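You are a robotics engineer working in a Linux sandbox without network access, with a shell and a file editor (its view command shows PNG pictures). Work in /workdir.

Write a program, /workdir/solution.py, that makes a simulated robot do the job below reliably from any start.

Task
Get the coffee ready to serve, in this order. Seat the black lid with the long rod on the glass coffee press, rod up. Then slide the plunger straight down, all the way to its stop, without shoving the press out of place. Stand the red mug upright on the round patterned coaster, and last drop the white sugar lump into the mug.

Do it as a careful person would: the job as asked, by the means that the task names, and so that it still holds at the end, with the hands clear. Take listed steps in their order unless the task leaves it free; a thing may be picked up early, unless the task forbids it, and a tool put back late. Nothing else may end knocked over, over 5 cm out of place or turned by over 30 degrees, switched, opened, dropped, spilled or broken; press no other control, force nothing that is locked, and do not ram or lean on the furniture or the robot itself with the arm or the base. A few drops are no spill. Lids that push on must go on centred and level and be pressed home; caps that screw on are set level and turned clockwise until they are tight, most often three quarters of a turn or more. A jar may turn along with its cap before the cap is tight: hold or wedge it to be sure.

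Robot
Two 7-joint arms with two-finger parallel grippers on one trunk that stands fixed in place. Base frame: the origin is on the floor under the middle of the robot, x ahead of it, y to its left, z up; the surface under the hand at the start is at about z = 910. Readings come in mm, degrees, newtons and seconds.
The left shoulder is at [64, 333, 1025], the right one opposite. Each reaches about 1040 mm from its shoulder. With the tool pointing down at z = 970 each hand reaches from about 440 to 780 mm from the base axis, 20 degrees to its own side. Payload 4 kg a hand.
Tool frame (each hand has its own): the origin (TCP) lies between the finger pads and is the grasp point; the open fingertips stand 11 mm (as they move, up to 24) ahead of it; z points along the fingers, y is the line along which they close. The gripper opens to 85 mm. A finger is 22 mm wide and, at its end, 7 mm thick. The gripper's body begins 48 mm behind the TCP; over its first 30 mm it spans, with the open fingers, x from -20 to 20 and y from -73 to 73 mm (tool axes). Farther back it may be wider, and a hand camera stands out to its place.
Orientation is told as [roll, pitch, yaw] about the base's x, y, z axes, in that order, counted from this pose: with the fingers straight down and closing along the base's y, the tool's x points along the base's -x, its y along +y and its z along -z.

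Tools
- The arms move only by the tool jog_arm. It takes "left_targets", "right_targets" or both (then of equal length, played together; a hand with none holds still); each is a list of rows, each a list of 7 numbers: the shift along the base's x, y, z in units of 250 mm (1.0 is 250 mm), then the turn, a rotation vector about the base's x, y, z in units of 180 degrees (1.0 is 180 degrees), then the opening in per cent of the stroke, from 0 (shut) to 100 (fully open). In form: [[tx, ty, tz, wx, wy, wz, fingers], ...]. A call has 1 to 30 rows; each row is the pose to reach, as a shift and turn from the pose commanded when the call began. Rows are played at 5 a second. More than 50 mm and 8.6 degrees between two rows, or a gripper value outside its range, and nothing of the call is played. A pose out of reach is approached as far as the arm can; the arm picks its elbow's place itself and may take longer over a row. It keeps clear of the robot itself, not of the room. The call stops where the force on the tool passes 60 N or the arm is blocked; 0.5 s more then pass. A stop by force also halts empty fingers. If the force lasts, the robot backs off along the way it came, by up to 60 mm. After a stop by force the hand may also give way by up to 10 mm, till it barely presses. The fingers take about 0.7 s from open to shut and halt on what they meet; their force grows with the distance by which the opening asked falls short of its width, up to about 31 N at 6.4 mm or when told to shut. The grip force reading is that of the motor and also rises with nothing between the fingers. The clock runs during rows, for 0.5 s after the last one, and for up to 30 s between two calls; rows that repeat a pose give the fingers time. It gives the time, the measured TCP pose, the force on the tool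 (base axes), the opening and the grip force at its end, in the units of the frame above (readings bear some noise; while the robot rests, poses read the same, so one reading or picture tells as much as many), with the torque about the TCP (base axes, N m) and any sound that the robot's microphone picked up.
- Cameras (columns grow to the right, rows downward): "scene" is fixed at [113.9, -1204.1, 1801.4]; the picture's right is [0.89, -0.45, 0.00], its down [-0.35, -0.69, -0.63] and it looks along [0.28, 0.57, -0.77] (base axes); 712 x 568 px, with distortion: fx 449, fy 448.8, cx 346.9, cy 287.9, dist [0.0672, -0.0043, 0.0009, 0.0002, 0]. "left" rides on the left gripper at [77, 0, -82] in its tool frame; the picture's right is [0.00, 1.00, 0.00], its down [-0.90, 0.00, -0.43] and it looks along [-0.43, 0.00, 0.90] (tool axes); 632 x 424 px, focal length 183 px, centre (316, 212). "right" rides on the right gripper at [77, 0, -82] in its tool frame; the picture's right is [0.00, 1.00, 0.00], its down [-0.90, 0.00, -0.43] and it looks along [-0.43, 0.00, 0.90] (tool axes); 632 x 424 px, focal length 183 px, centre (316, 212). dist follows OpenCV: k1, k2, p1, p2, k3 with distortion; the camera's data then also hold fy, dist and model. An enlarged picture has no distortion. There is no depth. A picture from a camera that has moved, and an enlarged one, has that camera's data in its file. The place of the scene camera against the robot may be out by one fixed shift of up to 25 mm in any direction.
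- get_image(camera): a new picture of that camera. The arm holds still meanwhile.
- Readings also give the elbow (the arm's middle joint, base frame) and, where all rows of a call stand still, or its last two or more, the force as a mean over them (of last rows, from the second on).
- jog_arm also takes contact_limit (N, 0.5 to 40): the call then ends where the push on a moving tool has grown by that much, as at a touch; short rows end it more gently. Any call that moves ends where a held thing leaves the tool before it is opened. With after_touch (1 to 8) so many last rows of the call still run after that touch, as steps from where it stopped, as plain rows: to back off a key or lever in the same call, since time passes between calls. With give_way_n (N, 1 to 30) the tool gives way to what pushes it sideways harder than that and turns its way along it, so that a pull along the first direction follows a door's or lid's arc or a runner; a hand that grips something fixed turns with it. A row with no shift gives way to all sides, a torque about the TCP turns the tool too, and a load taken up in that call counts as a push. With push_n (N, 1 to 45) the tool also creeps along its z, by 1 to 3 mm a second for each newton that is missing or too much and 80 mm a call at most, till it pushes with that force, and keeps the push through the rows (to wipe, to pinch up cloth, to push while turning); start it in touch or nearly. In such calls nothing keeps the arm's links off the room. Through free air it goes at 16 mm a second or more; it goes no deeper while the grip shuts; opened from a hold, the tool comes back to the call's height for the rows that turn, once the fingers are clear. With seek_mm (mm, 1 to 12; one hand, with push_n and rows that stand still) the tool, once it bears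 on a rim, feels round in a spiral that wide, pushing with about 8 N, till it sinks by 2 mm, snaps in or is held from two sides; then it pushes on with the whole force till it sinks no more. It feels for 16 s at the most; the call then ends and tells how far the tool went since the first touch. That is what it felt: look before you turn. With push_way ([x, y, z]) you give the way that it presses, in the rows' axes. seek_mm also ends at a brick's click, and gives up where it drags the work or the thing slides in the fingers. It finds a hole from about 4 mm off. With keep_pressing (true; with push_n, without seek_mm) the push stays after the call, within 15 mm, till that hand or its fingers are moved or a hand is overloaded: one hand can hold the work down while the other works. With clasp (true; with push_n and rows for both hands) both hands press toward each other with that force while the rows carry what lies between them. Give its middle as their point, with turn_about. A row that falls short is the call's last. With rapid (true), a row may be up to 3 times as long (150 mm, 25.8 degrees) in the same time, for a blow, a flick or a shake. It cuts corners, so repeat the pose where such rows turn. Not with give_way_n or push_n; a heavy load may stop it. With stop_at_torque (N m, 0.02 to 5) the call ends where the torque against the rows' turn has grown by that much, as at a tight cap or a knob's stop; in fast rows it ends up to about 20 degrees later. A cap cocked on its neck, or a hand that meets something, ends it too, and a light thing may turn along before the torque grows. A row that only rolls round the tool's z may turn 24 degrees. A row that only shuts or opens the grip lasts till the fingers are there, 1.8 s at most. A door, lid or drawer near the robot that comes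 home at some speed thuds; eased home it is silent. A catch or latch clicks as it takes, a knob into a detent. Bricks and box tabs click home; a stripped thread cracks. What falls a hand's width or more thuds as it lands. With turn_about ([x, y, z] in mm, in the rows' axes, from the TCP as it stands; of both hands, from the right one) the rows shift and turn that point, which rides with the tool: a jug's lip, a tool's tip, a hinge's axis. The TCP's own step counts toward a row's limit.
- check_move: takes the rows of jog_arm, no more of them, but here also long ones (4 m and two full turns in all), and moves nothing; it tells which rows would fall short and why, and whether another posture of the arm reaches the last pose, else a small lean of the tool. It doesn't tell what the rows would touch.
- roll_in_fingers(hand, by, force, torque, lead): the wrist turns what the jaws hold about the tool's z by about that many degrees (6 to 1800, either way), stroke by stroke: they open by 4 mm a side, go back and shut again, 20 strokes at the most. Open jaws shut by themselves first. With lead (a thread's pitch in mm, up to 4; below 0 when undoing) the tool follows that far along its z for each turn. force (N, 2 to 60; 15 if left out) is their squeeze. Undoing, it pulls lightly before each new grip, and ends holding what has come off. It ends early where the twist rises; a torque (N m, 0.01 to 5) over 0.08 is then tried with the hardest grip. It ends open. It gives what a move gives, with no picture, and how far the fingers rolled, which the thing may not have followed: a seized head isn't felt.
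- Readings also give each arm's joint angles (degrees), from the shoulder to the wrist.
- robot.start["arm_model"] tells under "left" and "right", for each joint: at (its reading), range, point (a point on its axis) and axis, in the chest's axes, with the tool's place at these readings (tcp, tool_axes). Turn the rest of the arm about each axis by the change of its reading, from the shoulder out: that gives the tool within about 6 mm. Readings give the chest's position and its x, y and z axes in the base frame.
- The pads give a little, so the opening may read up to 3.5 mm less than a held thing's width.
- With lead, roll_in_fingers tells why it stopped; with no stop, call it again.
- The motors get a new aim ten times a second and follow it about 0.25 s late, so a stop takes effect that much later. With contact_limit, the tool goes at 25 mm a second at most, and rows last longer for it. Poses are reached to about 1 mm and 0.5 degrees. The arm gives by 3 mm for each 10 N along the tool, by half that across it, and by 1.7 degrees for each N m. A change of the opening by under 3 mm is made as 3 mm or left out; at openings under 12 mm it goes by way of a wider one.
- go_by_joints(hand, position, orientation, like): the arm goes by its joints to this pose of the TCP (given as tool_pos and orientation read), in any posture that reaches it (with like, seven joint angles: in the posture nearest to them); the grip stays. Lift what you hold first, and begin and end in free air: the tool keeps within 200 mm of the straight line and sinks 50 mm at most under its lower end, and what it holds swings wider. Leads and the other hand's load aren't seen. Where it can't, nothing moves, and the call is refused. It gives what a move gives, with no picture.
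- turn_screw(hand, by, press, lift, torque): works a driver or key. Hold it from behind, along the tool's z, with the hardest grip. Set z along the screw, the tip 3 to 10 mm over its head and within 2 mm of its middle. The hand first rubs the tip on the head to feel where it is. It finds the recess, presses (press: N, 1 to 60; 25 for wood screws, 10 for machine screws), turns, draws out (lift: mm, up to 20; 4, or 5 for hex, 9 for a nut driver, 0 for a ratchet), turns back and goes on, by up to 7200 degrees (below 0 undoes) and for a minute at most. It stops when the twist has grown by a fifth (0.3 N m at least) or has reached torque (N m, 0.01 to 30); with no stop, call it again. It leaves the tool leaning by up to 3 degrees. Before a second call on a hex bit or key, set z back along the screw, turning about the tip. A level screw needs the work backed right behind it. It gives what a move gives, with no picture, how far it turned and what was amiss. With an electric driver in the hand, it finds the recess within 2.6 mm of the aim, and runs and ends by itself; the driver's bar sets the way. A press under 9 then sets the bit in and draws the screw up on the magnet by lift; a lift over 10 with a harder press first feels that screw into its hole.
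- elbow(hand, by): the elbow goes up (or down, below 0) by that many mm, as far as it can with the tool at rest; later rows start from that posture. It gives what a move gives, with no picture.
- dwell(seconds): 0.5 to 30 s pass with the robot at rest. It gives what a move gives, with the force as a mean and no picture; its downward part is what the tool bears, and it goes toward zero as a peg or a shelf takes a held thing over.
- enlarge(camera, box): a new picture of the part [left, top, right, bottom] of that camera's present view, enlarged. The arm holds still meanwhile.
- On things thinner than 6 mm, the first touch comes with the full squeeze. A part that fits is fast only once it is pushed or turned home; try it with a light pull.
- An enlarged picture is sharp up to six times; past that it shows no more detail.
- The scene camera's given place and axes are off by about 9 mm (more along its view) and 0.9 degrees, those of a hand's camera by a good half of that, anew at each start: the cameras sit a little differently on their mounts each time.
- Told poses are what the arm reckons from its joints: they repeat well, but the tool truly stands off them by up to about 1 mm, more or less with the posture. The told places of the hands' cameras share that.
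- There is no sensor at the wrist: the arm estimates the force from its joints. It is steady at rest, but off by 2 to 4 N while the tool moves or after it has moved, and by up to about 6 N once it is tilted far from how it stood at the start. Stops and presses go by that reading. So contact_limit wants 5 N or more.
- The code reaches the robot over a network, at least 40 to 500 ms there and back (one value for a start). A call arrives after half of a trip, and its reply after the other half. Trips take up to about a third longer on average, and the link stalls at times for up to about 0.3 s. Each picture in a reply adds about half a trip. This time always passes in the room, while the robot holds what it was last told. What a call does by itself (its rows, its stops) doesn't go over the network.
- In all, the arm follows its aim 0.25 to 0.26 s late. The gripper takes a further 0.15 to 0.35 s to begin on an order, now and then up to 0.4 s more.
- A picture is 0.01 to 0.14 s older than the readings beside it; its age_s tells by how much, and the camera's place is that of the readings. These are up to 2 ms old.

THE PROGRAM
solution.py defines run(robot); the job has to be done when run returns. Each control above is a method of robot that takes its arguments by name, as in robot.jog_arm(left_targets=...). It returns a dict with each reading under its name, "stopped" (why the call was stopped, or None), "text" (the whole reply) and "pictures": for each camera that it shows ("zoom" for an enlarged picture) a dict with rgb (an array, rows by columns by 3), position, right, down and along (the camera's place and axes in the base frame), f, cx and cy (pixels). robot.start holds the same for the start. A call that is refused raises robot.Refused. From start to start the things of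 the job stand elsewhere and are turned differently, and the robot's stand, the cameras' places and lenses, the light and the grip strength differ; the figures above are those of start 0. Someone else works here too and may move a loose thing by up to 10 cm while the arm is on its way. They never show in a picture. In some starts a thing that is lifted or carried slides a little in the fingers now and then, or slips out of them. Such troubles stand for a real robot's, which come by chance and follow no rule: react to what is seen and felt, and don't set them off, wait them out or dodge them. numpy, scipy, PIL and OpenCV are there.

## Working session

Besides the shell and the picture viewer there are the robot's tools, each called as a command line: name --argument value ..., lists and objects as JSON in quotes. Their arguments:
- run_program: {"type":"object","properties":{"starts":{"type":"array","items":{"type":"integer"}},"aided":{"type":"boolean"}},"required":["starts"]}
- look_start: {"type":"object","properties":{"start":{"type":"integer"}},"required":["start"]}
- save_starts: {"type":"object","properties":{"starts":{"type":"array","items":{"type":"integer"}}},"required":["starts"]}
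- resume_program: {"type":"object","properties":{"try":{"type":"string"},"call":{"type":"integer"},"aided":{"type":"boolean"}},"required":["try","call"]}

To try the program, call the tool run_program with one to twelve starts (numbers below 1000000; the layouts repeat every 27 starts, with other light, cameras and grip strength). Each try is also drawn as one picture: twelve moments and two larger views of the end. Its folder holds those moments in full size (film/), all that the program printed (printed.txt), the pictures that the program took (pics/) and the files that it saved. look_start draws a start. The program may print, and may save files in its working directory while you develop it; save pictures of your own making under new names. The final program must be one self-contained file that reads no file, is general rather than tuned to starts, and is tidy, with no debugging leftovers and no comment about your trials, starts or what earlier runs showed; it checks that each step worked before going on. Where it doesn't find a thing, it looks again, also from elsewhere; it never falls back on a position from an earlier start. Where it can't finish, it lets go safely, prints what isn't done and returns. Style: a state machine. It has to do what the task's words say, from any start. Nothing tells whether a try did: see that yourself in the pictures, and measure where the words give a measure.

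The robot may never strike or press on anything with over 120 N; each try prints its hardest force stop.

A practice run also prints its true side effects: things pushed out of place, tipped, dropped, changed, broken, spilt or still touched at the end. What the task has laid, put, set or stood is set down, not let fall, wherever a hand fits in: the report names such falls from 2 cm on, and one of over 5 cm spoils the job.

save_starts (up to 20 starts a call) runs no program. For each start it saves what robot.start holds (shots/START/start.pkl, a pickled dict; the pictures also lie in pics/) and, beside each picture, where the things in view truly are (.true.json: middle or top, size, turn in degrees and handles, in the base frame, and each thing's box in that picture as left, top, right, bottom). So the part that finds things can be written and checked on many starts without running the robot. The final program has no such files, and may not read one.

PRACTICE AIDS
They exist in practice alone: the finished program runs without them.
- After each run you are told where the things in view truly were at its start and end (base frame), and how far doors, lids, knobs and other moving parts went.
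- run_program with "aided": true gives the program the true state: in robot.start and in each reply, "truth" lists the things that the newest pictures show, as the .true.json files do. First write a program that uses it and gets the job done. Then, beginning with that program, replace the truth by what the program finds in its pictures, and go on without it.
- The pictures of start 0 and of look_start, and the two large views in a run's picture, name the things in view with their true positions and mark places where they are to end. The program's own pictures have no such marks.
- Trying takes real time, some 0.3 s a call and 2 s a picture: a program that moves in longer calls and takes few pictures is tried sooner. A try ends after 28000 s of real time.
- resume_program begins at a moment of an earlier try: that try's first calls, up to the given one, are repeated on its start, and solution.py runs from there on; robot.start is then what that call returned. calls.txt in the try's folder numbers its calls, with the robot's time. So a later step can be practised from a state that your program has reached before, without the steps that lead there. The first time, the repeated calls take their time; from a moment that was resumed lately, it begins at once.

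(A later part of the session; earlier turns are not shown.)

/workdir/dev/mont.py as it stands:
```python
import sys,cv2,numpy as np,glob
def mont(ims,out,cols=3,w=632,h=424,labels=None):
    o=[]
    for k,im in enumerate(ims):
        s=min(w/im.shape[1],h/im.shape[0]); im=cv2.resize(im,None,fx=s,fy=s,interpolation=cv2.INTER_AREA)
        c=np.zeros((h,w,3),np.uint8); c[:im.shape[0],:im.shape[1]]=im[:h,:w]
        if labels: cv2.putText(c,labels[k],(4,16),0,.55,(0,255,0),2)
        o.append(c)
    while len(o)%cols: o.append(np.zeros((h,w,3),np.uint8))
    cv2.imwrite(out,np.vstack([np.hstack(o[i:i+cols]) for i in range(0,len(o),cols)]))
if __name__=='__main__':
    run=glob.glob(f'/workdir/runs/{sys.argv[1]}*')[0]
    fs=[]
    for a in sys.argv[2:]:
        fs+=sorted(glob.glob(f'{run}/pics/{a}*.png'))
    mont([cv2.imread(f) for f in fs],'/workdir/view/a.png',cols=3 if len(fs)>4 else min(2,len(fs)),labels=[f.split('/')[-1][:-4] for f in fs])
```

run_program --starts '[203,204,205,206,207,208,209,210,211,212,213,214]' --aided false

```text
start 203: the program ran to its end; ended at 251 s after 151 calls; force stops 0; side effects: none; picture: runs/040_start203/film.png
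truly, at the start (base frame, mm): cafetiere lid middle [574.0, 419.0, 930.0], turned 2.0 degrees; cafetiere middle [321.0, 477.0, 992.0], turned 150.0 degrees; cafetiere plunger middle [574.0, 419.0, 1002.0], slid to 0.5 (shut 0.0, open 130.0); mug middle [784.0, 512.0, 955.0], turned -91.0 degrees; coaster middle [842.0, 279.0, 913.0], turned 2.0 degrees; sugar lump middle [704.0, 471.0, 916.0], turned -96.0 degrees; pepper mill head middle [292.0, 588.0, 1144.0], turned to 0.0 degrees (shut 0.0, open 360.0); pepper mill middle [292.0, 588.0, 1012.0], turned 0.0 degrees; oil bottle middle [477.0, 550.0, 1005.0], turned 0.0 degrees; radio tuning knob middle [313.0, 686.0, 1206.0], turned to 0.0 degrees (shut 0.0, open 180.0); spice jar middle [412.0, 580.0, 975.0], turned 0.0 degrees; vinegar bottle middle [552.0, 550.0, 1042.0], turned 0.0 degrees; radio volume knob middle [251.0, 686.0, 1206.0], turned to 0.0 degrees (shut 0.0, open 140.0); spice jar middle [243.0, 550.0, 952.0], turned 0.0 degrees; radio middle [282.0, 730.0, 1235.0], turned 0.0 degrees; recipe tin lid middle [307.0, 735.0, 1098.0], turned 0.0 degrees
truly, at the end (base frame, mm): cafetiere lid middle [342.0, 466.0, 1083.0], turned 57.0 degrees; cafetiere middle [321.0, 477.0, 992.0], turned 150.0 degrees; cafetiere plunger middle [342.0, 466.0, 1026.0], slid to 130.0 (shut 0.0, open 130.0); mug middle [825.0, 273.0, 961.0], turned -163.0 degrees; coaster middle [842.0, 279.0, 913.0], turned 2.0 degrees; sugar lump middle [847.0, 273.0, 930.0], turned -48.0 degrees; vinegar bottle middle [552.0, 550.0, 1042.0], turned 0.0 degrees; oil bottle middle [477.0, 550.0, 1005.0], turned 0.0 degrees; cooking spoon middle [817.0, 626.0, 1053.0], turned -178.0 degrees; cooking spoon middle [814.0, 651.0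, 1049.0], turned 177.0 degrees; sauce bottle middle [537.0, 650.0, 1020.0], turned 0.0 degrees; spice jar middle [412.0, 580.0, 975.0], turned 0.0 degrees
truly, parts that move: cafetiere plunger slides from 0 (shut) to 130 (open) mm: 0.5 at the start, 0.4 to 130 on the way, 130 at the end; pepper mill head turns from 0 (shut) to 360 (open) degrees: 0 at the start, 0 to 0 on the way, 0 at the end; radio tuning knob turns from 0 (shut) to 180 (open) degrees: 0 at the start, 0 to 0 on the way, 0 at the end; radio volume knob turns from 0 (shut) to 140 (open) degrees: 0 at the start, 0 to 0 on the way, 0 at the end; pan drawer slides from 0 (shut) to 400 (open) mm: 0 at the start, 0 to 0 on the way, 0 at the end; narrow drawer slides from 0 (shut) to 400 (open) mm: 0 at the start, 0 to 0 on the way, 0 at the end; radio socket switch turns from 0 (shut) to 50 (open) degrees: 50 at the start, 50 to 50 on the way, 50 at the end
Could not pick up the mug: there is no safe way to carry the mug
The coffee is ready.

start 204: the program ran to its end; ended at 295 s after 164 calls; force stops 0; side effects: none; picture: runs/040_start204/film.png
truly, at the start (base frame, mm): cafetiere lid middle [444.0, 313.0, 930.0], turned -46.0 degrees; cafetiere middle [321.0, 477.0, 992.0], turned 150.0 degrees; cafetiere plunger middle [444.0, 313.0, 1002.0], slid to 0.5 (shut 0.0, open 130.0); mug middle [742.0, 461.0, 955.0], turned -82.0 degrees; coaster middle [814.0, 298.0, 913.0], turned 3.0 degrees; sugar lump middle [516.0, 464.0, 916.0], turned 30.0 degrees; pepper mill head middle [292.0, 588.0, 1144.0], turned to 0.0 degrees (shut 0.0, open 360.0); radio tuning knob middle [313.0, 686.0, 1206.0], turned to 0.0 degrees (shut 0.0, open 180.0); radio volume knob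 middle [251.0, 686.0, 1206.0], turned to 0.0 degrees (shut 0.0, open 140.0); pepper mill middle [292.0, 588.0, 1012.0], turned 0.0 degrees; spice jar middle [243.0, 550.0, 952.0], turned 0.0 degrees; radio middle [282.0, 730.0, 1235.0], turned 0.0 degrees; spice jar middle [412.0, 580.0, 975.0], turned 0.0 degrees; oil bottle middle [477.0, 550.0, 1005.0], turned 0.0 degrees; vinegar bottle middle [552.0, 550.0, 1042.0], turned 0.0 degrees; recipe tin lid middle [307.0, 735.0, 1098.0], turned 0.0 degrees
truly, at the end (base frame, mm): cafetiere lid middle [342.0, 464.0, 1083.0], turned 57.0 degrees; cafetiere middle [321.0, 477.0, 992.0], turned 150.0 degrees; cafetiere plunger middle [342.0, 464.0, 1026.0], slid to 130.0 (shut 0.0, open 130.0); mug middle [799.0, 287.0, 961.0], turned -145.0 degrees; coaster middle [814.0, 298.0, 913.0], turned 3.0 degrees; sugar lump middle [830.0, 305.0, 928.0], turned 13.0 degrees; vinegar bottle middle [552.0, 550.0, 1042.0], turned 0.0 degrees; oil bottle middle [477.0, 550.0, 1005.0], turned 0.0 degrees; cooking spoon middle [817.0, 626.0, 1053.0], turned -178.0 degrees; spice jar middle [412.0, 580.0, 975.0], turned 0.0 degrees; sauce bottle middle [537.0, 650.0, 1020.0], turned 0.0 degrees; cooking spoon middle [814.0, 651.0, 1049.0], turned 177.0 degrees; pepper mill middle [292.0, 588.0, 1012.0], turned 0.0 degrees
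truly, parts that move: cafetiere plunger slides from 0 (shut) to 130 (open) mm: 0.5 at the start, 0.4 to 130 on the way, 130 at the end; pepper mill head turns from 0 (shut) to 360 (open) degrees: 0 at the start, 0 to 0 on the way, 0 at the end; radio tuning knob turns from 0 (shut) to 180 (open) degrees: 0 at the start, 0 to 0 on the way, 0 at the end; radio volume knob turns from 0 (shut) to 140 (open) degrees: 0 at the start, 0 to 0 on the way, 0 at the end; pan drawer slides from 0 (shut) to 400 (open) mm: 0 at the start, 0 to 0 on the way, 0 at the end; narrow drawer slides from 0 (shut) to 400 (open) mm: 0 at the start, 0 to 0 on the way, 0 at the end
Could not pick up the sugar: the fingers shut to 0 mm, not on the sugar
The coffee is ready.

start 205: the program ran to its end; ended at 303 s after 181 calls; force stops 0; side effects: none; picture: runs/040_start205/film.png
truly, at the start (base frame, mm): cafetiere lid middle [470.0, -518.0, 930.0], turned -134.0 degrees; cafetiere middle [527.0, -271.0, 992.0], turned 60.0 degrees; cafetiere plunger middle [470.0, -518.0, 1002.0], slid to 0.5 (shut 0.0, open 130.0); mug middle [501.0, -828.0, 955.0], turned -25.0 degrees; coaster middle [344.0, -823.0, 913.0], turned -168.0 degrees; sugar lump middle [436.0, -635.0, 916.0], turned -94.0 degrees; vinegar bottle middle [600.0, -502.0, 1042.0], turned -90.0 degrees; pepper mill head middle [638.0, -242.0, 1144.0], turned to 0.0 degrees (shut 0.0, open 360.0); oil bottle middle [600.0, -427.0, 1005.0], turned -90.0 degrees; spice jar middle [600.0, -193.0, 952.0], turned -90.0 degrees; spice jar middle [630.0, -362.0, 975.0], turned -90.0 degrees; pepper mill middle [638.0, -242.0, 1012.0], turned -90.0 degrees; radio volume knob middle [736.0, -201.0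, 1206.0], turned to 0.0 degrees (shut 0.0, open 140.0); sauce bottle middle [700.0, -487.0, 1020.0], turned -90.0 degrees; radio tuning knob middle [736.0, -263.0, 1206.0], turned to 0.0 degrees (shut 0.0, open 180.0); radio middle [780.0, -232.0, 1235.0], turned -90.0 degrees
truly, at the end (base frame, mm): cafetiere lid middle [515.0, -293.0, 1083.0], turned -95.0 degrees; cafetiere middle [527.0, -271.0, 992.0], turned 60.0 degrees; cafetiere plunger middle [515.0, -293.0, 1026.0], slid to 130.0 (shut 0.0, open 130.0); mug middle [358.0, -834.0, 961.0], turned -35.0 degrees; coaster middle [344.0, -823.0, 913.0], turned -168.0 degrees; sugar lump middle [333.0, -802.0, 928.0], turned -155.0 degrees; vinegar bottle middle [600.0, -502.0, 1042.0], turned -90.0 degrees
truly, parts that move: cafetiere plunger slides from 0 (shut) to 130 (open) mm: 0.5 at the start, 0.5 to 130 on the way, 130 at the end; pepper mill head turns from 0 (shut) to 360 (open) degrees: 0 at the start, 0 to 0 on the way, 0 at the end; radio volume knob turns from 0 (shut) to 140 (open) degrees: 0 at the start, 0 to 0 on the way, 0 at the end; radio tuning knob turns from 0 (shut) to 180 (open) degrees: 0 at the start, 0 to 0 on the way, 0 at the end; pan drawer slides from 0 (shut) to 400 (open) mm: 0 at the start, 0 to 0 on the way, 0 at the end; narrow drawer slides from 0 (shut) to 400 (open) mm: 0 at the start, 0 to 0 on the way, 0 at the end
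Could not seat the lid on the press: the lid has shifted in the fingers
The coffee is ready.

start 206: the program ran to its end; ended at 378 s after 214 calls; force stops 0; side effects: none; picture: runs/040_start206/film.png
truly, at the start (base frame, mm): cafetiere lid middle [498.0, 290.0, 930.0], turned -123.0 degrees; cafetiere middle [321.0, 477.0, 992.0], turned 150.0 degrees; cafetiere plunger middle [498.0, 290.0, 1002.0], slid to 0.5 (shut 0.0, open 130.0); mug middle [820.0, 495.0, 955.0], turned 136.0 degrees; coaster middle [910.0, 276.0, 913.0], turned -103.0 degrees; sugar lump middle [667.0, 353.0, 916.0], turned -19.0 degrees; pepper mill head middle [292.0, 588.0, 1144.0], turned to 0.0 degrees (shut 0.0, open 360.0); pepper mill middle [292.0, 588.0, 1012.0], turned 0.0 degrees; radio tuning knob middle [313.0, 686.0, 1206.0], turned to 0.0 degrees (shut 0.0, open 180.0); oil bottle middle [477.0, 550.0, 1005.0], turned 0.0 degrees; spice jar middle [412.0, 580.0, 975.0], turned 0.0 degrees; radio volume knob middle [251.0, 686.0, 1206.0], turned to 0.0 degrees (shut 0.0, open 140.0); vinegar bottle middle [552.0, 550.0, 1042.0], turned 0.0 degrees; spice jar middle [243.0, 550.0, 952.0], turned 0.0 degrees; radio middle [282.0, 730.0, 1235.0], turned 0.0 degrees; recipe tin lid middle [307.0, 735.0, 1098.0], turned 0.0 degrees
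truly, at the end (base frame, mm): cafetiere lid middle [343.0, 465.0, 1083.0], turned 21.0 degrees; cafetiere middle [321.0, 477.0, 992.0], turned 150.0 degrees; cafetiere plunger middle [343.0, 465.0, 1026.0], slid to 130.0 (shut 0.0, open 130.0); mug middle [899.0, 290.0, 961.0], turned 129.0 degrees; coaster middle [910.0, 276.0, 913.0], turned -103.0 degrees; sugar lump middle [900.0, 259.0, 930.0], turned -49.0 degrees; vinegar bottle middle [552.0, 550.0, 1042.0], turned 0.0 degrees; cooking spoon middle [817.0, 626.0, 1053.0], turned -178.0 degrees; cooking spoon middle [814.0, 651.0, 1049.0], turned 177.0 degrees; oil bottle middle [477.0, 550.0, 1005.0], turned 0.0 degrees; sauce bottle middle [537.0, 650.0, 1020.0], turned 0.0 degrees; pan drawer middle [762.0, 444.0, 777.0], slid to 0.0 (shut 0.0, open 400.0); utensil crock middle [842.0, 650.0, 995.0], turned 0.0 degrees; cooking spoon middle [869.0, 665.0, 1051.0], turned 0.0 degrees; spice jar middle [412.0, 580.0, 975.0], turned 0.0 degrees
truly, parts that move: cafetiere plunger slides from 0 (shut) to 130 (open) mm: 0.5 at the start, 0.5 to 130 on the way, 130 at the end; pepper mill head turns from 0 (shut) to 360 (open) degrees: 0 at the start, 0 to 0 on the way, 0 at the end; radio tuning knob turns from 0 (shut) to 180 (open) degrees: 0 at the start, 0 to 0 on the way, 0 at the end; radio volume knob turns from 0 (shut) to 140 (open) degrees: 0 at the start, 0 to 0 on the way, 0 at the end; pan drawer slides from 0 (shut) to 400 (open) mm: 0 at the start, 0 to 0 on the way, 0 at the end; narrow drawer slides from 0 (shut) to 400 (open) mm: 0 at the start, 0 to 0 on the way, 0 at the end
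Could not seat the lid on the press: the lid has shifted in the fingers
Could not pick up the lid: the lid is not between the fingers
The coffee is ready.

start 207: the program ran to its end; ended at 279 s after 151 calls; force stops 0; side effects: cafetiere lid was dropped, not set down; picture: runs/040_start207/film.png
truly, at the start (base frame, mm): cafetiere lid middle [587.0, 288.0, 930.0], turned -12.0 degrees; cafetiere middle [321.0, 477.0, 992.0], turned 150.0 degrees; cafetiere plunger middle [587.0, 288.0, 1002.0], slid to 0.5 (shut 0.0, open 130.0); mug middle [769.0, 377.0, 955.0], turned 82.0 degrees; coaster middle [1011.0, 453.0, 913.0], turned 74.0 degrees; sugar lump middle [869.0, 447.0, 916.0], turned -111.0 degrees; pepper mill head middle [292.0, 588.0, 1144.0], turned to 0.0 degrees (shut 0.0, open 360.0); radio volume knob middle [251.0, 686.0, 1206.0], turned to 0.0 degrees (shut 0.0, open 140.0); pepper mill middle [292.0, 588.0, 1012.0], turned 0.0 degrees; radio tuning knob middle [313.0, 686.0, 1206.0], turned to 0.0 degrees (shut 0.0, open 180.0); spice jar middle [243.0, 550.0, 952.0], turned 0.0 degrees; radio middle [282.0, 730.0, 1235.0], turned 0.0 degrees; spice jar middle [412.0, 580.0, 975.0], turned 0.0 degrees; oil bottle middle [477.0, 550.0, 1005.0], turned 0.0 degrees; recipe tin lid middle [307.0, 735.0, 1098.0], turned 0.0 degrees; vinegar bottle middle [552.0, 550.0, 1042.0], turned 0.0 degrees
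truly, at the end (base frame, mm): cafetiere lid middle [382.0, 315.0, 959.0], turned -155.0 degrees; cafetiere middle [321.0, 477.0, 992.0], turned 150.0 degrees; cafetiere plunger middle [317.0, 325.0, 943.0], slid to 4.6 (shut 0.0, open 130.0); mug middle [769.0, 377.0, 955.0], turned 82.0 degrees; coaster middle [1011.0, 453.0, 913.0], turned 74.0 degrees; sugar lump middle [869.0, 447.0, 916.0], turned -111.0 degrees; cooking spoon middle [817.0, 626.0, 1053.0], turned -178.0 degrees; cooking spoon middle [815.0, 651.0, 1049.0], turned 177.0 degrees; cooking spoon middle [869.0, 665.0, 1051.0], turned 0.0 degrees; vinegar bottle middle [552.0, 550.0, 1042.0], turned 0.0 degrees; utensil crock middle [842.0, 650.0, 995.0], turned 0.0 degrees; oil bottle middle [477.0, 550.0, 1005.0], turned 0.0 degrees
truly, parts that move: cafetiere plunger slides from 0 (shut) to 130 (open) mm: 0.5 at the start, 0.5 to 4.6 on the way, 4.6 at the end; pepper mill head turns from 0 (shut) to 360 (open) degrees: 0 at the start, 0 to 0 on the way, 0 at the end; radio volume knob turns from 0 (shut) to 140 (open) degrees: 0 at the start, 0 to 0 on the way, 0 at the end; radio tuning knob turns from 0 (shut) to 180 (open) degrees: 0 at the start, 0 to 0 on the way, 0 at the end; pan drawer slides from 0 (shut) to 400 (open) mm: 0 at the start, 0 to 0 on the way, 0 at the end; narrow drawer slides from 0 (shut) to 400 (open) mm: 0 at the start, 0 to 0 on the way, 0 at the end
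Could not seat the lid on the press: the lid has shifted in the fingers
Could not seat the lid on the press: the lid has shifted in the fingers
Could not pick up the lid: the lid is not to be seen
Not done: pick up the lid; seat the lid on the press; slide the plunger down; pick up the mug; stand the mug on the coaster; see the mug standing on the coaster; pick up the sugar; drop the sugar into the mug; see the sugar in the mug

start 208: the program ran to its end; ended at 283 s after 158 calls; force stops 0; side effects: none; picture: runs/040_start208/film.png
truly, at the start (base frame, mm): cafetiere lid middle [536.0, 270.0, 930.0], turned -177.0 degrees; cafetiere middle [371.0, 477.0, 992.0], turned 150.0 degrees; cafetiere plunger middle [536.0, 270.0, 1002.0], slid to 0.5 (shut 0.0, open 130.0); mug middle [781.0, 345.0, 955.0], turned 176.0 degrees; coaster middle [754.0, 505.0, 913.0], turned -24.0 degrees; sugar lump middle [911.0, 282.0, 916.0], turned -81.0 degrees; pepper mill head middle [342.0, 588.0, 1144.0], turned to 0.0 degrees (shut 0.0, open 360.0); radio volume knob middle [301.0, 686.0, 1206.0], turned to 0.0 degrees (shut 0.0, open 140.0); radio tuning knob middle [363.0, 686.0, 1206.0], turned to 0.0 degrees (shut 0.0, open 180.0); pepper mill middle [342.0, 588.0, 1012.0], turned 0.0 degrees; spice jar middle [293.0, 550.0, 952.0], turned 0.0 degrees; radio middle [332.0, 730.0, 1235.0], turned 0.0 degrees; spice jar middle [462.0, 580.0, 975.0], turned 0.0 degrees; recipe tin lid middle [357.0, 735.0, 1098.0], turned 0.0 degrees; oil bottle middle [527.0, 550.0, 1005.0], turned 0.0 degrees; vinegar bottle middle [602.0, 550.0, 1042.0], turned 0.0 degrees
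truly, at the end (base frame, mm): cafetiere lid middle [393.0, 465.0, 1083.0], turned -124.0 degrees; cafetiere middle [371.0, 477.0, 992.0], turned 150.0 degrees; cafetiere plunger middle [393.0, 465.0, 1026.0], slid to 130.0 (shut 0.0, open 130.0); mug middle [738.0, 499.0, 961.0], turned -158.0 degrees; coaster middle [754.0, 505.0, 913.0], turned -24.0 degrees; sugar lump middle [750.0, 493.0, 930.0], turned -144.0 degrees; vinegar bottle middle [602.0, 550.0, 1042.0], turned 0.0 degrees; oil bottle middle [527.0, 550.0, 1005.0], turned 0.0 degrees; pepper mill head middle [342.0, 588.0, 1144.0], turned to 0.0 degrees (shut 0.0, open 360.0); spice jar middle [462.0, 580.0, 975.0], turned 0.0 degrees; sauce bottle middle [587.0, 650.0, 1020.0], turned 0.0 degrees; pepper mill middle [342.0, 588.0, 1012.0], turned 0.0 degrees; cooking spoon middle [867.0, 626.0, 1053.0], turned -178.0 degrees; oil bottle middle [512.0, 720.0, 1055.0], turned 0.0 degrees; cooking spoon middle [865.0, 651.0, 1049.0], turned 177.0 degrees; spice jar middle [293.0, 550.0, 952.0], turned 0.0 degrees
truly, parts that move: cafetiere plunger slides from 0 (shut) to 130 (open) mm: 0.5 at the start, 0.4 to 130 on the way, 130 at the end; pepper mill head turns from 0 (shut) to 360 (open) degrees: 0 at the start, 0 to 0 on the way, 0 at the end; radio volume knob turns from 0 (shut) to 140 (open) degrees: 0 at the start, 0 to 0 on the way, 0 at the end; radio tuning knob turns from 0 (shut) to 180 (open) degrees: 0 at the start, 0 to 0 on the way, 0 at the end; pan drawer slides from 0 (shut) to 400 (open) mm: 0 at the start, 0 to 0 on the way, 0 at the end; narrow drawer slides from 0 (shut) to 400 (open) mm: 0 at the start, 0 to 0 on the way, 0 at the end; radio socket switch turns from 0 (shut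) to 50 (open) degrees: 50 at the start, 50 to 50 on the way, 50 at the end
The coffee is ready.

start 209: the program ran to its end; ended at 244 s after 141 calls; force stops 0; side effects: none; picture: runs/040_start209/film.png
truly, at the start (base frame, mm): cafetiere lid middle [337.0, 331.0, 930.0], turned -170.0 degrees; cafetiere middle [321.0, 527.0, 992.0], turned 150.0 degrees; cafetiere plunger middle [337.0, 331.0, 1002.0], slid to 0.5 (shut 0.0, open 130.0); mug middle [721.0, 383.0, 955.0], turned -174.0 degrees; coaster middle [897.0, 520.0, 913.0], turned -31.0 degrees; sugar lump middle [551.0, 500.0, 916.0], turned -134.0 degrees; pepper mill head middle [292.0, 638.0, 1144.0], turned to 0.0 degrees (shut 0.0, open 360.0); pepper mill middle [292.0, 638.0, 1012.0], turned 0.0 degrees; oil bottle middle [477.0, 600.0, 1005.0], turned 0.0 degrees; spice jar middle [412.0, 630.0, 975.0], turned 0.0 degrees; radio tuning knob middle [313.0, 736.0, 1206.0], turned to 0.0 degrees (shut 0.0, open 180.0); vinegar bottle middle [552.0, 600.0, 1042.0], turned 0.0 degrees; spice jar middle [243.0, 600.0, 952.0], turned 0.0 degrees; radio volume knob middle [251.0, 736.0, 1206.0], turned to 0.0 degrees (shut 0.0, open 140.0); radio middle [282.0, 780.0, 1235.0], turned 0.0 degrees; recipe tin lid middle [307.0, 785.0, 1098.0], turned 0.0 degrees
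truly, at the end (base frame, mm): cafetiere lid middle [342.0, 515.0, 1083.0], turned -100.0 degrees; cafetiere middle [321.0, 527.0, 992.0], turned 150.0 degrees; cafetiere plunger middle [342.0, 515.0, 1026.0], slid to 130.0 (shut 0.0, open 130.0); mug middle [880.0, 515.0, 961.0], turned -165.0 degrees; coaster middle [897.0, 520.0, 913.0], turned -31.0 degrees; sugar lump middle [903.0, 521.0, 928.0], turned -148.0 degrees; cooking spoon middle [817.0, 676.0, 1053.0], turned -178.0 degrees; vinegar bottle middle [552.0, 600.0, 1042.0], turned 0.0 degrees; cooking spoon middle [815.0, 701.0, 1049.0], turned 177.0 degrees; oil bottle middle [477.0, 600.0, 1005.0], turned 0.0 degrees; sauce bottle middle [537.0, 700.0, 1020.0], turned 0.0 degrees; cooking spoon middle [869.0, 715.0, 1051.0], turned 0.0 degrees; utensil crock middle [842.0, 700.0, 995.0], turned 0.0 degrees; ale flagon middle [619.0, 778.0, 1049.0], turned -12.0 degrees; spice jar middle [412.0, 630.0, 975.0], turned 0.0 degrees; oil bottle middle [462.0, 770.0, 1055.0], turned 0.0 degrees
truly, parts that move: cafetiere plunger slides from 0 (shut) to 130 (open) mm: 0.5 at the start, 0.4 to 130 on the way, 130 at the end; pepper mill head turns from 0 (shut) to 360 (open) degrees: 0 at the start, 0 to 0 on the way, 0 at the end; radio tuning knob turns from 0 (shut) to 180 (open) degrees: 0 at the start, 0 to 0 on the way, 0 at the end; radio volume knob turns from 0 (shut) to 140 (open) degrees: 0 at the start, 0 to 0 on the way, 0 at the end; pan drawer slides from 0 (shut) to 400 (open) mm: 0 at the start, 0 to 0 on the way, 0 at the end; narrow drawer slides from 0 (shut) to 400 (open) mm: 0 at the start, 0 to 0 on the way, 0 at the end
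The coffee is ready.

start 210: the program ran to its end; ended at 264 s after 147 calls; force stops 0; side effects: none; picture: runs/040_start210/film.png
truly, at the start (base frame, mm): cafetiere lid middle [490.0, -487.0, 930.0], turned -96.0 degrees; cafetiere middle [527.0, -271.0, 992.0], turned 60.0 degrees; cafetiere plunger middle [490.0, -487.0, 1002.0], slid to 0.5 (shut 0.0, open 130.0); mug middle [533.0, -651.0, 955.0], turned -146.0 degrees; coaster middle [410.0, -966.0, 913.0], turned 38.0 degrees; sugar lump middle [306.0, -754.0, 916.0], turned -139.0 degrees; vinegar bottle middle [600.0, -502.0, 1042.0], turned -90.0 degrees; oil bottle middle [600.0, -427.0, 1005.0], turned -90.0 degrees; pepper mill head middle [638.0, -242.0, 1144.0], turned to 0.0 degrees (shut 0.0, open 360.0); spice jar middle [630.0, -362.0, 975.0], turned -90.0 degrees; spice jar middle [600.0, -193.0, 952.0], turned -90.0 degrees; pepper mill middle [638.0, -242.0, 1012.0], turned -90.0 degrees; radio volume knob middle [736.0, -201.0, 1206.0], turned to 0.0 degrees (shut 0.0, open 140.0); sauce bottle middle [700.0, -487.0, 1020.0], turned -90.0 degrees; radio tuning knob middle [736.0, -263.0, 1206.0], turned to 0.0 degrees (shut 0.0, open 180.0)
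truly, at the end (base frame, mm): cafetiere lid middle [516.0, -292.0, 1083.0], turned -56.0 degrees; cafetiere middle [527.0, -271.0, 992.0], turned 60.0 degrees; cafetiere plunger middle [516.0, -292.0, 1026.0], slid to 130.0 (shut 0.0, open 130.0); mug middle [393.0, -957.0, 961.0], turned 151.0 degrees; coaster middle [410.0, -966.0, 913.0], turned 38.0 degrees; sugar lump middle [413.0, -976.0, 930.0], turned -158.0 degrees; cooking spoon middle [676.0, -767.0, 1053.0], turned 92.0 degrees; cooking spoon middle [701.0, -764.0, 1049.0], turned 87.0 degrees; cooking spoon middle [715.0, -819.0, 1051.0], turned -90.0 degrees; vinegar bottle middle [600.0, -502.0, 1042.0], turned -90.0 degrees; utensil crock middle [700.0, -792.0, 995.0], turned -90.0 degrees; pan drawer middle [494.0, -712.0, 777.0], slid to 0.0 (shut 0.0, open 400.0)
truly, parts that move: cafetiere plunger slides from 0 (shut) to 130 (open) mm: 0.5 at the start, 0.4 to 130 on the way, 130 at the end; pepper mill head turns from 0 (shut) to 360 (open) degrees: 0 at the start, 0 to 0 on the way, 0 at the end; radio volume knob turns from 0 (shut) to 140 (open) degrees: 0 at the start, 0 to 0 on the way, 0 at the end; radio tuning knob turns from 0 (shut) to 180 (open) degrees: 0 at the start, 0 to 0 on the way, 0 at the end; pan drawer slides from 0 (shut) to 400 (open) mm: 0 at the start, 0 to 0 on the way, 0 at the end; narrow drawer slides from 0 (shut) to 400 (open) mm: 0 at the start, 0 to 0 on the way, 0 at the end; baking drawer slides from 0 (shut) to 400 (open) mm: 0 at the start, 0 to 0 on the way, 0 at the end
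Could not stand the mug on the coaster: a move was stopped: stopped in row 5 (right hand): the held thing left the tool; the commanded pose is now the measured one
The coffee is ready.

start 211: the program ran to its end; ended at 242 s after 142 calls; force stops 0; side effects: none; picture: runs/040_start211/film.png
truly, at the start (base frame, mm): cafetiere lid middle [418.0, -583.0, 930.0], turned 167.0 degrees; cafetiere middle [527.0, -271.0, 992.0], turned 60.0 degrees; cafetiere plunger middle [418.0, -583.0, 1002.0], slid to 0.5 (shut 0.0, open 130.0); mug middle [458.0, -725.0, 955.0], turned -157.0 degrees; coaster middle [362.0, -973.0, 913.0], turned 63.0 degrees; sugar lump middle [299.0, -487.0, 916.0], turned -138.0 degrees; pepper mill head middle [638.0, -242.0, 1144.0], turned to 0.0 degrees (shut 0.0, open 360.0); spice jar middle [600.0, -193.0, 952.0], turned -90.0 degrees; pepper mill middle [638.0, -242.0, 1012.0], turned -90.0 degrees; radio volume knob middle [736.0, -201.0, 1206.0], turned to 0.0 degrees (shut 0.0, open 140.0); vinegar bottle middle [600.0, -502.0, 1042.0], turned -90.0 degrees; oil bottle middle [600.0, -427.0, 1005.0], turned -90.0 degrees; radio tuning knob middle [736.0, -263.0, 1206.0], turned to 0.0 degrees (shut 0.0, open 180.0); spice jar middle [630.0, -362.0, 975.0], turned -90.0 degrees
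truly, at the end (base frame, mm): cafetiere lid middle [515.0, -293.0, 1083.0], turned -137.0 degrees; cafetiere middle [527.0, -271.0, 992.0], turned 60.0 degrees; cafetiere plunger middle [515.0, -293.0, 1026.0], slid to 130.0 (shut 0.0, open 130.0); mug middle [346.0, -963.0, 961.0], turned 149.0 degrees; coaster middle [362.0, -973.0, 913.0], turned 63.0 degrees; sugar lump middle [365.0, -995.0, 930.0], turned -150.0 degrees; cooking spoon middle [676.0, -767.0, 1053.0], turned 92.0 degrees; cooking spoon middle [701.0, -764.0, 1049.0], turned 87.0 degrees
truly, parts that move: cafetiere plunger slides from 0 (shut) to 130 (open) mm: 0.5 at the start, 0.5 to 130 on the way, 130 at the end; pepper mill head turns from 0 (shut) to 360 (open) degrees: 0 at the start, 0 to 0 on the way, 0 at the end; radio volume knob turns from 0 (shut) to 140 (open) degrees: 0 at the start, 0 to 0 on the way, 0 at the end; radio tuning knob turns from 0 (shut) to 180 (open) degrees: 0 at the start, 0 to 0 on the way, 0 at the end; pan drawer slides from 0 (shut) to 400 (open) mm: 0 at the start, 0 to 0 on the way, 0 at the end; narrow drawer slides from 0 (shut) to 400 (open) mm: 0 at the start, 0 to 0 on the way, 0 at the end; baking drawer slides from 0 (shut) to 400 (open) mm: 0 at the start, 0 to 0 on the way, 0 at the end
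The coffee is ready.

start 212: the program ran to its end; ended at 247 s after 150 calls; force stops 0; side effects: none; picture: runs/040_start212/film.png
truly, at the start (base frame, mm): cafetiere lid middle [496.0, 351.0, 930.0], turned -163.0 degrees; cafetiere middle [321.0, 477.0, 992.0], turned 150.0 degrees; cafetiere plunger middle [496.0, 351.0, 1002.0], slid to 0.5 (shut 0.0, open 130.0); mug middle [651.0, 334.0, 955.0], turned -43.0 degrees; coaster middle [804.0, 304.0, 913.0], turned 49.0 degrees; sugar lump middle [670.0, 489.0, 916.0], turned -84.0 degrees; pepper mill head middle [292.0, 588.0, 1144.0], turned to 0.0 degrees (shut 0.0, open 360.0); pepper mill middle [292.0, 588.0, 1012.0], turned 0.0 degrees; radio tuning knob middle [313.0, 686.0, 1206.0], turned to 0.0 degrees (shut 0.0, open 180.0); oil bottle middle [477.0, 550.0, 1005.0], turned 0.0 degrees; spice jar middle [412.0, 580.0, 975.0], turned 0.0 degrees; radio volume knob middle [251.0, 686.0, 1206.0], turned to 0.0 degrees (shut 0.0, open 140.0); vinegar bottle middle [552.0, 550.0, 1042.0], turned 0.0 degrees; spice jar middle [243.0, 550.0, 952.0], turned 0.0 degrees; radio middle [282.0, 730.0, 1235.0], turned 0.0 degrees; recipe tin lid middle [307.0, 735.0, 1098.0], turned 0.0 degrees
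truly, at the end (base frame, mm): cafetiere lid middle [342.0, 466.0, 1083.0], turned -64.0 degrees; cafetiere middle [321.0, 477.0, 992.0], turned 150.0 degrees; cafetiere plunger middle [342.0, 466.0, 1026.0], slid to 130.0 (shut 0.0, open 130.0); mug middle [817.0, 291.0, 961.0], turned -45.0 degrees; coaster middle [804.0, 304.0, 913.0], turned 49.0 degrees; sugar lump middle [821.0, 308.0, 928.0], turned -180.0 degrees; vinegar bottle middle [552.0, 550.0, 1042.0], turned 0.0 degrees; oil bottle middle [477.0, 550.0, 1005.0], turned 0.0 degrees; spice jar middle [412.0, 580.0, 975.0], turned 0.0 degrees; cooking spoon middle [817.0, 627.0, 1053.0], turned -178.0 degrees; sauce bottle middle [537.0, 650.0, 1020.0], turned 0.0 degrees; cooking spoon middle [814.0, 652.0, 1049.0], turned 177.0 degrees; pepper mill middle [292.0, 588.0, 1012.0], turned 0.0 degrees; ale flagon middle [619.0, 729.0, 1049.0], turned -12.0 degrees
truly, parts that move: cafetiere plunger slides from 0 (shut) to 130 (open) mm: 0.5 at the start, 0.5 to 130 on the way, 130 at the end; pepper mill head turns from 0 (shut) to 360 (open) degrees: 0 at the start, 0 to 0 on the way, 0 at the end; radio tuning knob turns from 0 (shut) to 180 (open) degrees: 0 at the start, 0 to 0 on the way, 0 at the end; radio volume knob turns from 0 (shut) to 140 (open) degrees: 0 at the start, 0 to 0 on the way, 0 at the end; pan drawer slides from 0 (shut) to 400 (open) mm: 0 at the start, 0 to 0 on the way, 0 at the end; narrow drawer slides from 0 (shut) to 400 (open) mm: 0 at the start, 0 to 0 on the way, 0 at the end
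The coffee is ready.

start 213: the program ran to its end; ended at 400 s after 231 calls; force stops 0; side effects: none; picture: runs/040_start213/film.png
truly, at the start (base frame, mm): cafetiere lid middle [758.0, 283.0, 930.0], turned 163.0 degrees; cafetiere middle [321.0, 477.0, 992.0], turned 150.0 degrees; cafetiere plunger middle [758.0, 283.0, 1002.0], slid to 0.5 (shut 0.0, open 130.0); mug middle [522.0, 350.0, 955.0], turned -126.0 degrees; coaster middle [1027.0, 357.0, 913.0], turned 129.0 degrees; sugar lump middle [830.0, 422.0, 916.0], turned 66.0 degrees; pepper mill head middle [292.0, 588.0, 1144.0], turned to 0.0 degrees (shut 0.0, open 360.0); pepper mill middle [292.0, 588.0, 1012.0], turned 0.0 degrees; radio tuning knob middle [313.0, 686.0, 1206.0], turned to 0.0 degrees (shut 0.0, open 180.0); radio volume knob middle [251.0, 686.0, 1206.0], turned to 0.0 degrees (shut 0.0, open 140.0); spice jar middle [243.0, 550.0, 952.0], turned 0.0 degrees; oil bottle middle [477.0, 550.0, 1005.0], turned 0.0 degrees; spice jar middle [412.0, 580.0, 975.0], turned 0.0 degrees; vinegar bottle middle [552.0, 550.0, 1042.0], turned 0.0 degrees; radio middle [282.0, 730.0, 1235.0], turned 0.0 degrees; recipe tin lid middle [307.0, 735.0, 1098.0], turned 0.0 degrees
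truly, at the end (base frame, mm): cafetiere lid middle [342.0, 465.0, 1083.0], turned -92.0 degrees; cafetiere middle [321.0, 477.0, 992.0], turned 150.0 degrees; cafetiere plunger middle [342.0, 465.0, 1026.0], slid to 130.0 (shut 0.0, open 130.0); mug middle [1012.0, 362.0, 961.0], turned 159.0 degrees; coaster middle [1027.0, 357.0, 913.0], turned 129.0 degrees; sugar lump middle [1044.0, 356.0, 930.0], turned -22.0 degrees; cooking spoon middle [817.0, 626.0, 1053.0], turned -178.0 degrees; cooking spoon middle [815.0, 651.0, 1049.0], turned 177.0 degrees; cooking spoon middle [869.0, 665.0, 1051.0], turned 0.0 degrees; utensil crock middle [842.0, 650.0, 995.0], turned 0.0 degrees; vinegar bottle middle [552.0, 550.0, 1042.0], turned 0.0 degrees; pan drawer middle [762.0, 444.0, 777.0], slid to 0.0 (shut 0.0, open 400.0)
truly, parts that move: cafetiere plunger slides from 0 (shut) to 130 (open) mm: 0.5 at the start, 0.3 to 130 on the way, 130 at the end; pepper mill head turns from 0 (shut) to 360 (open) degrees: 0 at the start, 0 to 0 on the way, 0 at the end; radio tuning knob turns from 0 (shut) to 180 (open) degrees: 0 at the start, 0 to 0 on the way, 0 at the end; radio volume knob turns from 0 (shut) to 140 (open) degrees: 0 at the start, 0 to 0 on the way, 0 at the end; pan drawer slides from 0 (shut) to 400 (open) mm: 0 at the start, 0 to 0 on the way, 0 at the end; narrow drawer slides from 0 (shut) to 400 (open) mm: 0 at the start, 0 to 0 on the way, 0 at the end; baking drawer slides from 0 (shut) to 400 (open) mm: 0 at the start, 0 to 0 on the way, 0 at the end
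Could not seat the lid on the press: the lid has shifted in the fingers
Could not pick up the sugar: the fingers shut to 0 mm, not on the sugar
The coffee is ready.

start 214: the program ran to its end; ended at 235 s after 141 calls; force stops 0; side effects: none; picture: runs/040_start214/film.png
truly, at the start (base frame, mm): cafetiere lid middle [335.0, -264.0, 930.0], turned 72.0 degrees; cafetiere middle [527.0, -271.0, 992.0], turned 60.0 degrees; cafetiere plunger middle [335.0, -264.0, 1002.0], slid to 0.5 (shut 0.0, open 130.0); mug middle [559.0, -681.0, 955.0], turned 98.0 degrees; coaster middle [437.0, -945.0, 913.0], turned -19.0 degrees; sugar lump middle [301.0, -837.0, 916.0], turned 96.0 degrees; pepper mill head middle [638.0, -242.0, 1144.0], turned to 0.0 degrees (shut 0.0, open 360.0); vinegar bottle middle [600.0, -502.0, 1042.0], turned -90.0 degrees; oil bottle middle [600.0, -427.0, 1005.0], turned -90.0 degrees; spice jar middle [600.0, -193.0, 952.0], turned -90.0 degrees; pepper mill middle [638.0, -242.0, 1012.0], turned -90.0 degrees; radio volume knob middle [736.0, -201.0, 1206.0], turned to 0.0 degrees (shut 0.0, open 140.0); spice jar middle [630.0, -362.0, 975.0], turned -90.0 degrees; radio tuning knob middle [736.0, -263.0, 1206.0], turned to 0.0 degrees (shut 0.0, open 180.0)
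truly, at the end (base frame, mm): cafetiere lid middle [515.0, -292.0, 1083.0], turned 123.0 degrees; cafetiere middle [527.0, -271.0, 992.0], turned 60.0 degrees; cafetiere plunger middle [515.0, -292.0, 1026.0], slid to 130.0 (shut 0.0, open 130.0); mug middle [439.0, -927.0, 961.0], turned 84.0 degrees; coaster middle [437.0, -945.0, 913.0], turned -19.0 degrees; sugar lump middle [447.0, -964.0, 930.0], turned -97.0 degrees; cooking spoon middle [676.0, -767.0, 1053.0], turned 92.0 degrees; cooking spoon middle [701.0, -764.0, 1049.0], turned 87.0 degrees; vinegar bottle middle [600.0, -502.0, 1042.0], turned -90.0 degrees; cooking spoon middle [715.0, -819.0, 1051.0], turned -90.0 degrees; utensil crock middle [700.0, -792.0, 995.0], turned -90.0 degrees; pan drawer middle [494.0, -712.0, 777.0], slid to 0.0 (shut 0.0, open 400.0)
truly, parts that move: cafetiere plunger slides from 0 (shut) to 130 (open) mm: 0.5 at the start, 0.5 to 130 on the way, 130 at the end; pepper mill head turns from 0 (shut) to 360 (open) degrees: 0 at the start, 0 to 0 on the way, 0 at the end; radio volume knob turns from 0 (shut) to 140 (open) degrees: 0 at the start, 0 to 0 on the way, 0 at the end; radio tuning knob turns from 0 (shut) to 180 (open) degrees: 0 at the start, 0 to 0 on the way, 0 at the end; pan drawer slides from 0 (shut) to 400 (open) mm: 0 at the start, 0 to 0 on the way, 0 at the end; narrow drawer slides from 0 (shut) to 400 (open) mm: 0 at the start, 0 to 0 on the way, 0 at the end
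The coffee is ready.
```

```bash
cd /workdir && cp solution.py dev/solution_040.py && cp -r src dev/src_040 && sed -n 1,110p runs/040_start207/calls.txt | awk '{printf "%s %s %s | ", $1,$2,$4}'; echo; ls runs/040_start207/pics | grep png | tr '\n' ' '; cat dev/t26.py
```

```text
1 0.1 get_image | 2 3.7 jog_arm | 3 12.1 go_by_joints | 4 12.3 get_image | 5 14.8 jog_arm | 6 15.0 get_image | 7 18.5 jog_arm | 8 20.1 go_by_joints | 9 22.6 jog_arm | 10 24.1 go_by_joints | 11 24.2 get_image | 12 27.0 jog_arm | 13 29.1 jog_arm | 14 29.3 get_image | 15 32.1 jog_arm | 16 34.3 jog_arm | 17 34.5 get_image | 18 39.4 jog_arm | 19 41.3 jog_arm | 20 42.7 go_by_joints | 21 44.6 jog_arm | 22 44.8 get_image | 23 45.2 enlarge | 24 47.9 jog_arm | 25 50.2 jog_arm | 26 52.5 jog_arm | 27 54.0 go_by_joints | 28 56.3 jog_arm | 29 56.5 get_image | 30 57.0 enlarge | 31 59.4 jog_arm | 32 59.5 get_image | 33 60.0 enlarge | 34 62.8 jog_arm | 35 65.1 jog_arm | 36 67.4 jog_arm | 37 69.5 jog_arm | 38 69.7 get_image | 39 70.2 enlarge | 40 71.9 jog_arm | 41 74.4 jog_arm | 42 77.6 jog_arm | 43 77.8 get_image | 44 78.3 enlarge | 45 81.2 jog_arm | 46 83.4 jog_arm | 47 86.2 jog_arm | 48 87.6 go_by_joints | 49 89.9 jog_arm | 50 92.2 jog_arm | 51 95.9 jog_arm | 52 98.9 jog_arm | 53 100.2 go_by_joints | 54 100.4 get_image | 55 100.8 enlarge | 56 103.8 jog_arm | 57 107.5 jog_arm | 58 109.8 jog_arm | 59 112.1 jog_arm | 60 114.4 jog_arm | 61 116.0 go_by_joints | 62 117.4 jog_arm | 63 118.9 jog_arm | 64 120.4 jog_arm | 65 123.1 jog_arm | 66 126.2 jog_arm | 67 128.2 jog_arm | 68 128.4 get_image | 69 128.9 enlarge | 70 131.6 jog_arm | 71 133.7 jog_arm | 72 135.7 jog_arm | 73 135.9 get_image | 74 136.4 enlarge | 75 139.5 jog_arm | 76 140.8 go_by_joints | 77 141.0 get_image | 78 141.5 enlarge | 79 144.4 jog_arm | 80 146.0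 go_by_joints | 81 148.5 jog_arm | 82 151.0 jog_arm | 83 151.2 get_image | 84 151.7 enlarge | 85 153.4 jog_arm | 86 155.9 jog_arm | 87 159.2 jog_arm | 88 159.4 get_image | 89 159.8 enlarge | 90 163.0 jog_arm | 91 165.2 jog_arm | 92 167.9 jog_arm | 93 169.8 go_by_joints | 94 172.1 jog_arm | 95 174.4 jog_arm | 96 178.1 jog_arm | 97 181.1 jog_arm | 98 181.2 get_image | 99 181.6 enlarge | 100 184.7 jog_arm | 101 188.4 jog_arm | 102 190.7 jog_arm | 103 193.0 jog_arm | 104 195.3 jog_arm | 105 196.7 go_by_joints | 106 199.5 jog_arm | 107 200.8 jog_arm | 108 202.1 jog_arm | 109 204.8 jog_arm | 110 207.9 jog_arm | 
000_left.png 000_right.png 000_scene.png 001_scene.png 005_left.png 007_left.png 014_left.png 018_left.png 022_left.png 029_left.png 030_zoom.png 038_left.png 039_zoom.png 041_left.png 042_zoom.png 049_left.png 050_zoom.png 055_left.png 056_zoom.png 069_left.png 070_zoom.png 087_left.png 088_zoom.png 093_left.png 094_zoom.png 098_left.png 099_zoom.png 105_left.png 106_zoom.png 111_left.png 112_zoom.png 123_left.png 124_zoom.png 139_left.png 141_zoom.png 144_left.png 150_left.png 153_left.png 159_left.png 160_zoom.png 166_left.png 169_left.png 172_left.png 175_left.png 178_left.png 181_left.png import sys,glob,json,cv2; sys.path.insert(0,'dev')
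from mont import mont
fs=sorted(f for f in glob.glob(f'runs/{sys.argv[1]}/pics/*.png') if 'zoom' not in f and int(sys.argv[2])<=int(f.split('/')[-1][:3])<=int(sys.argv[3]))
for f in fs: j=json.load(open(f[:-3]+'json')); print(f.split('/')[-1],[round(x) for x in j['position']],end='; ')
mont([cv2.imread(f) for f in fs],'view/a.png',4,420,282,[f.split('/')[-1][:3] for f in fs])
```

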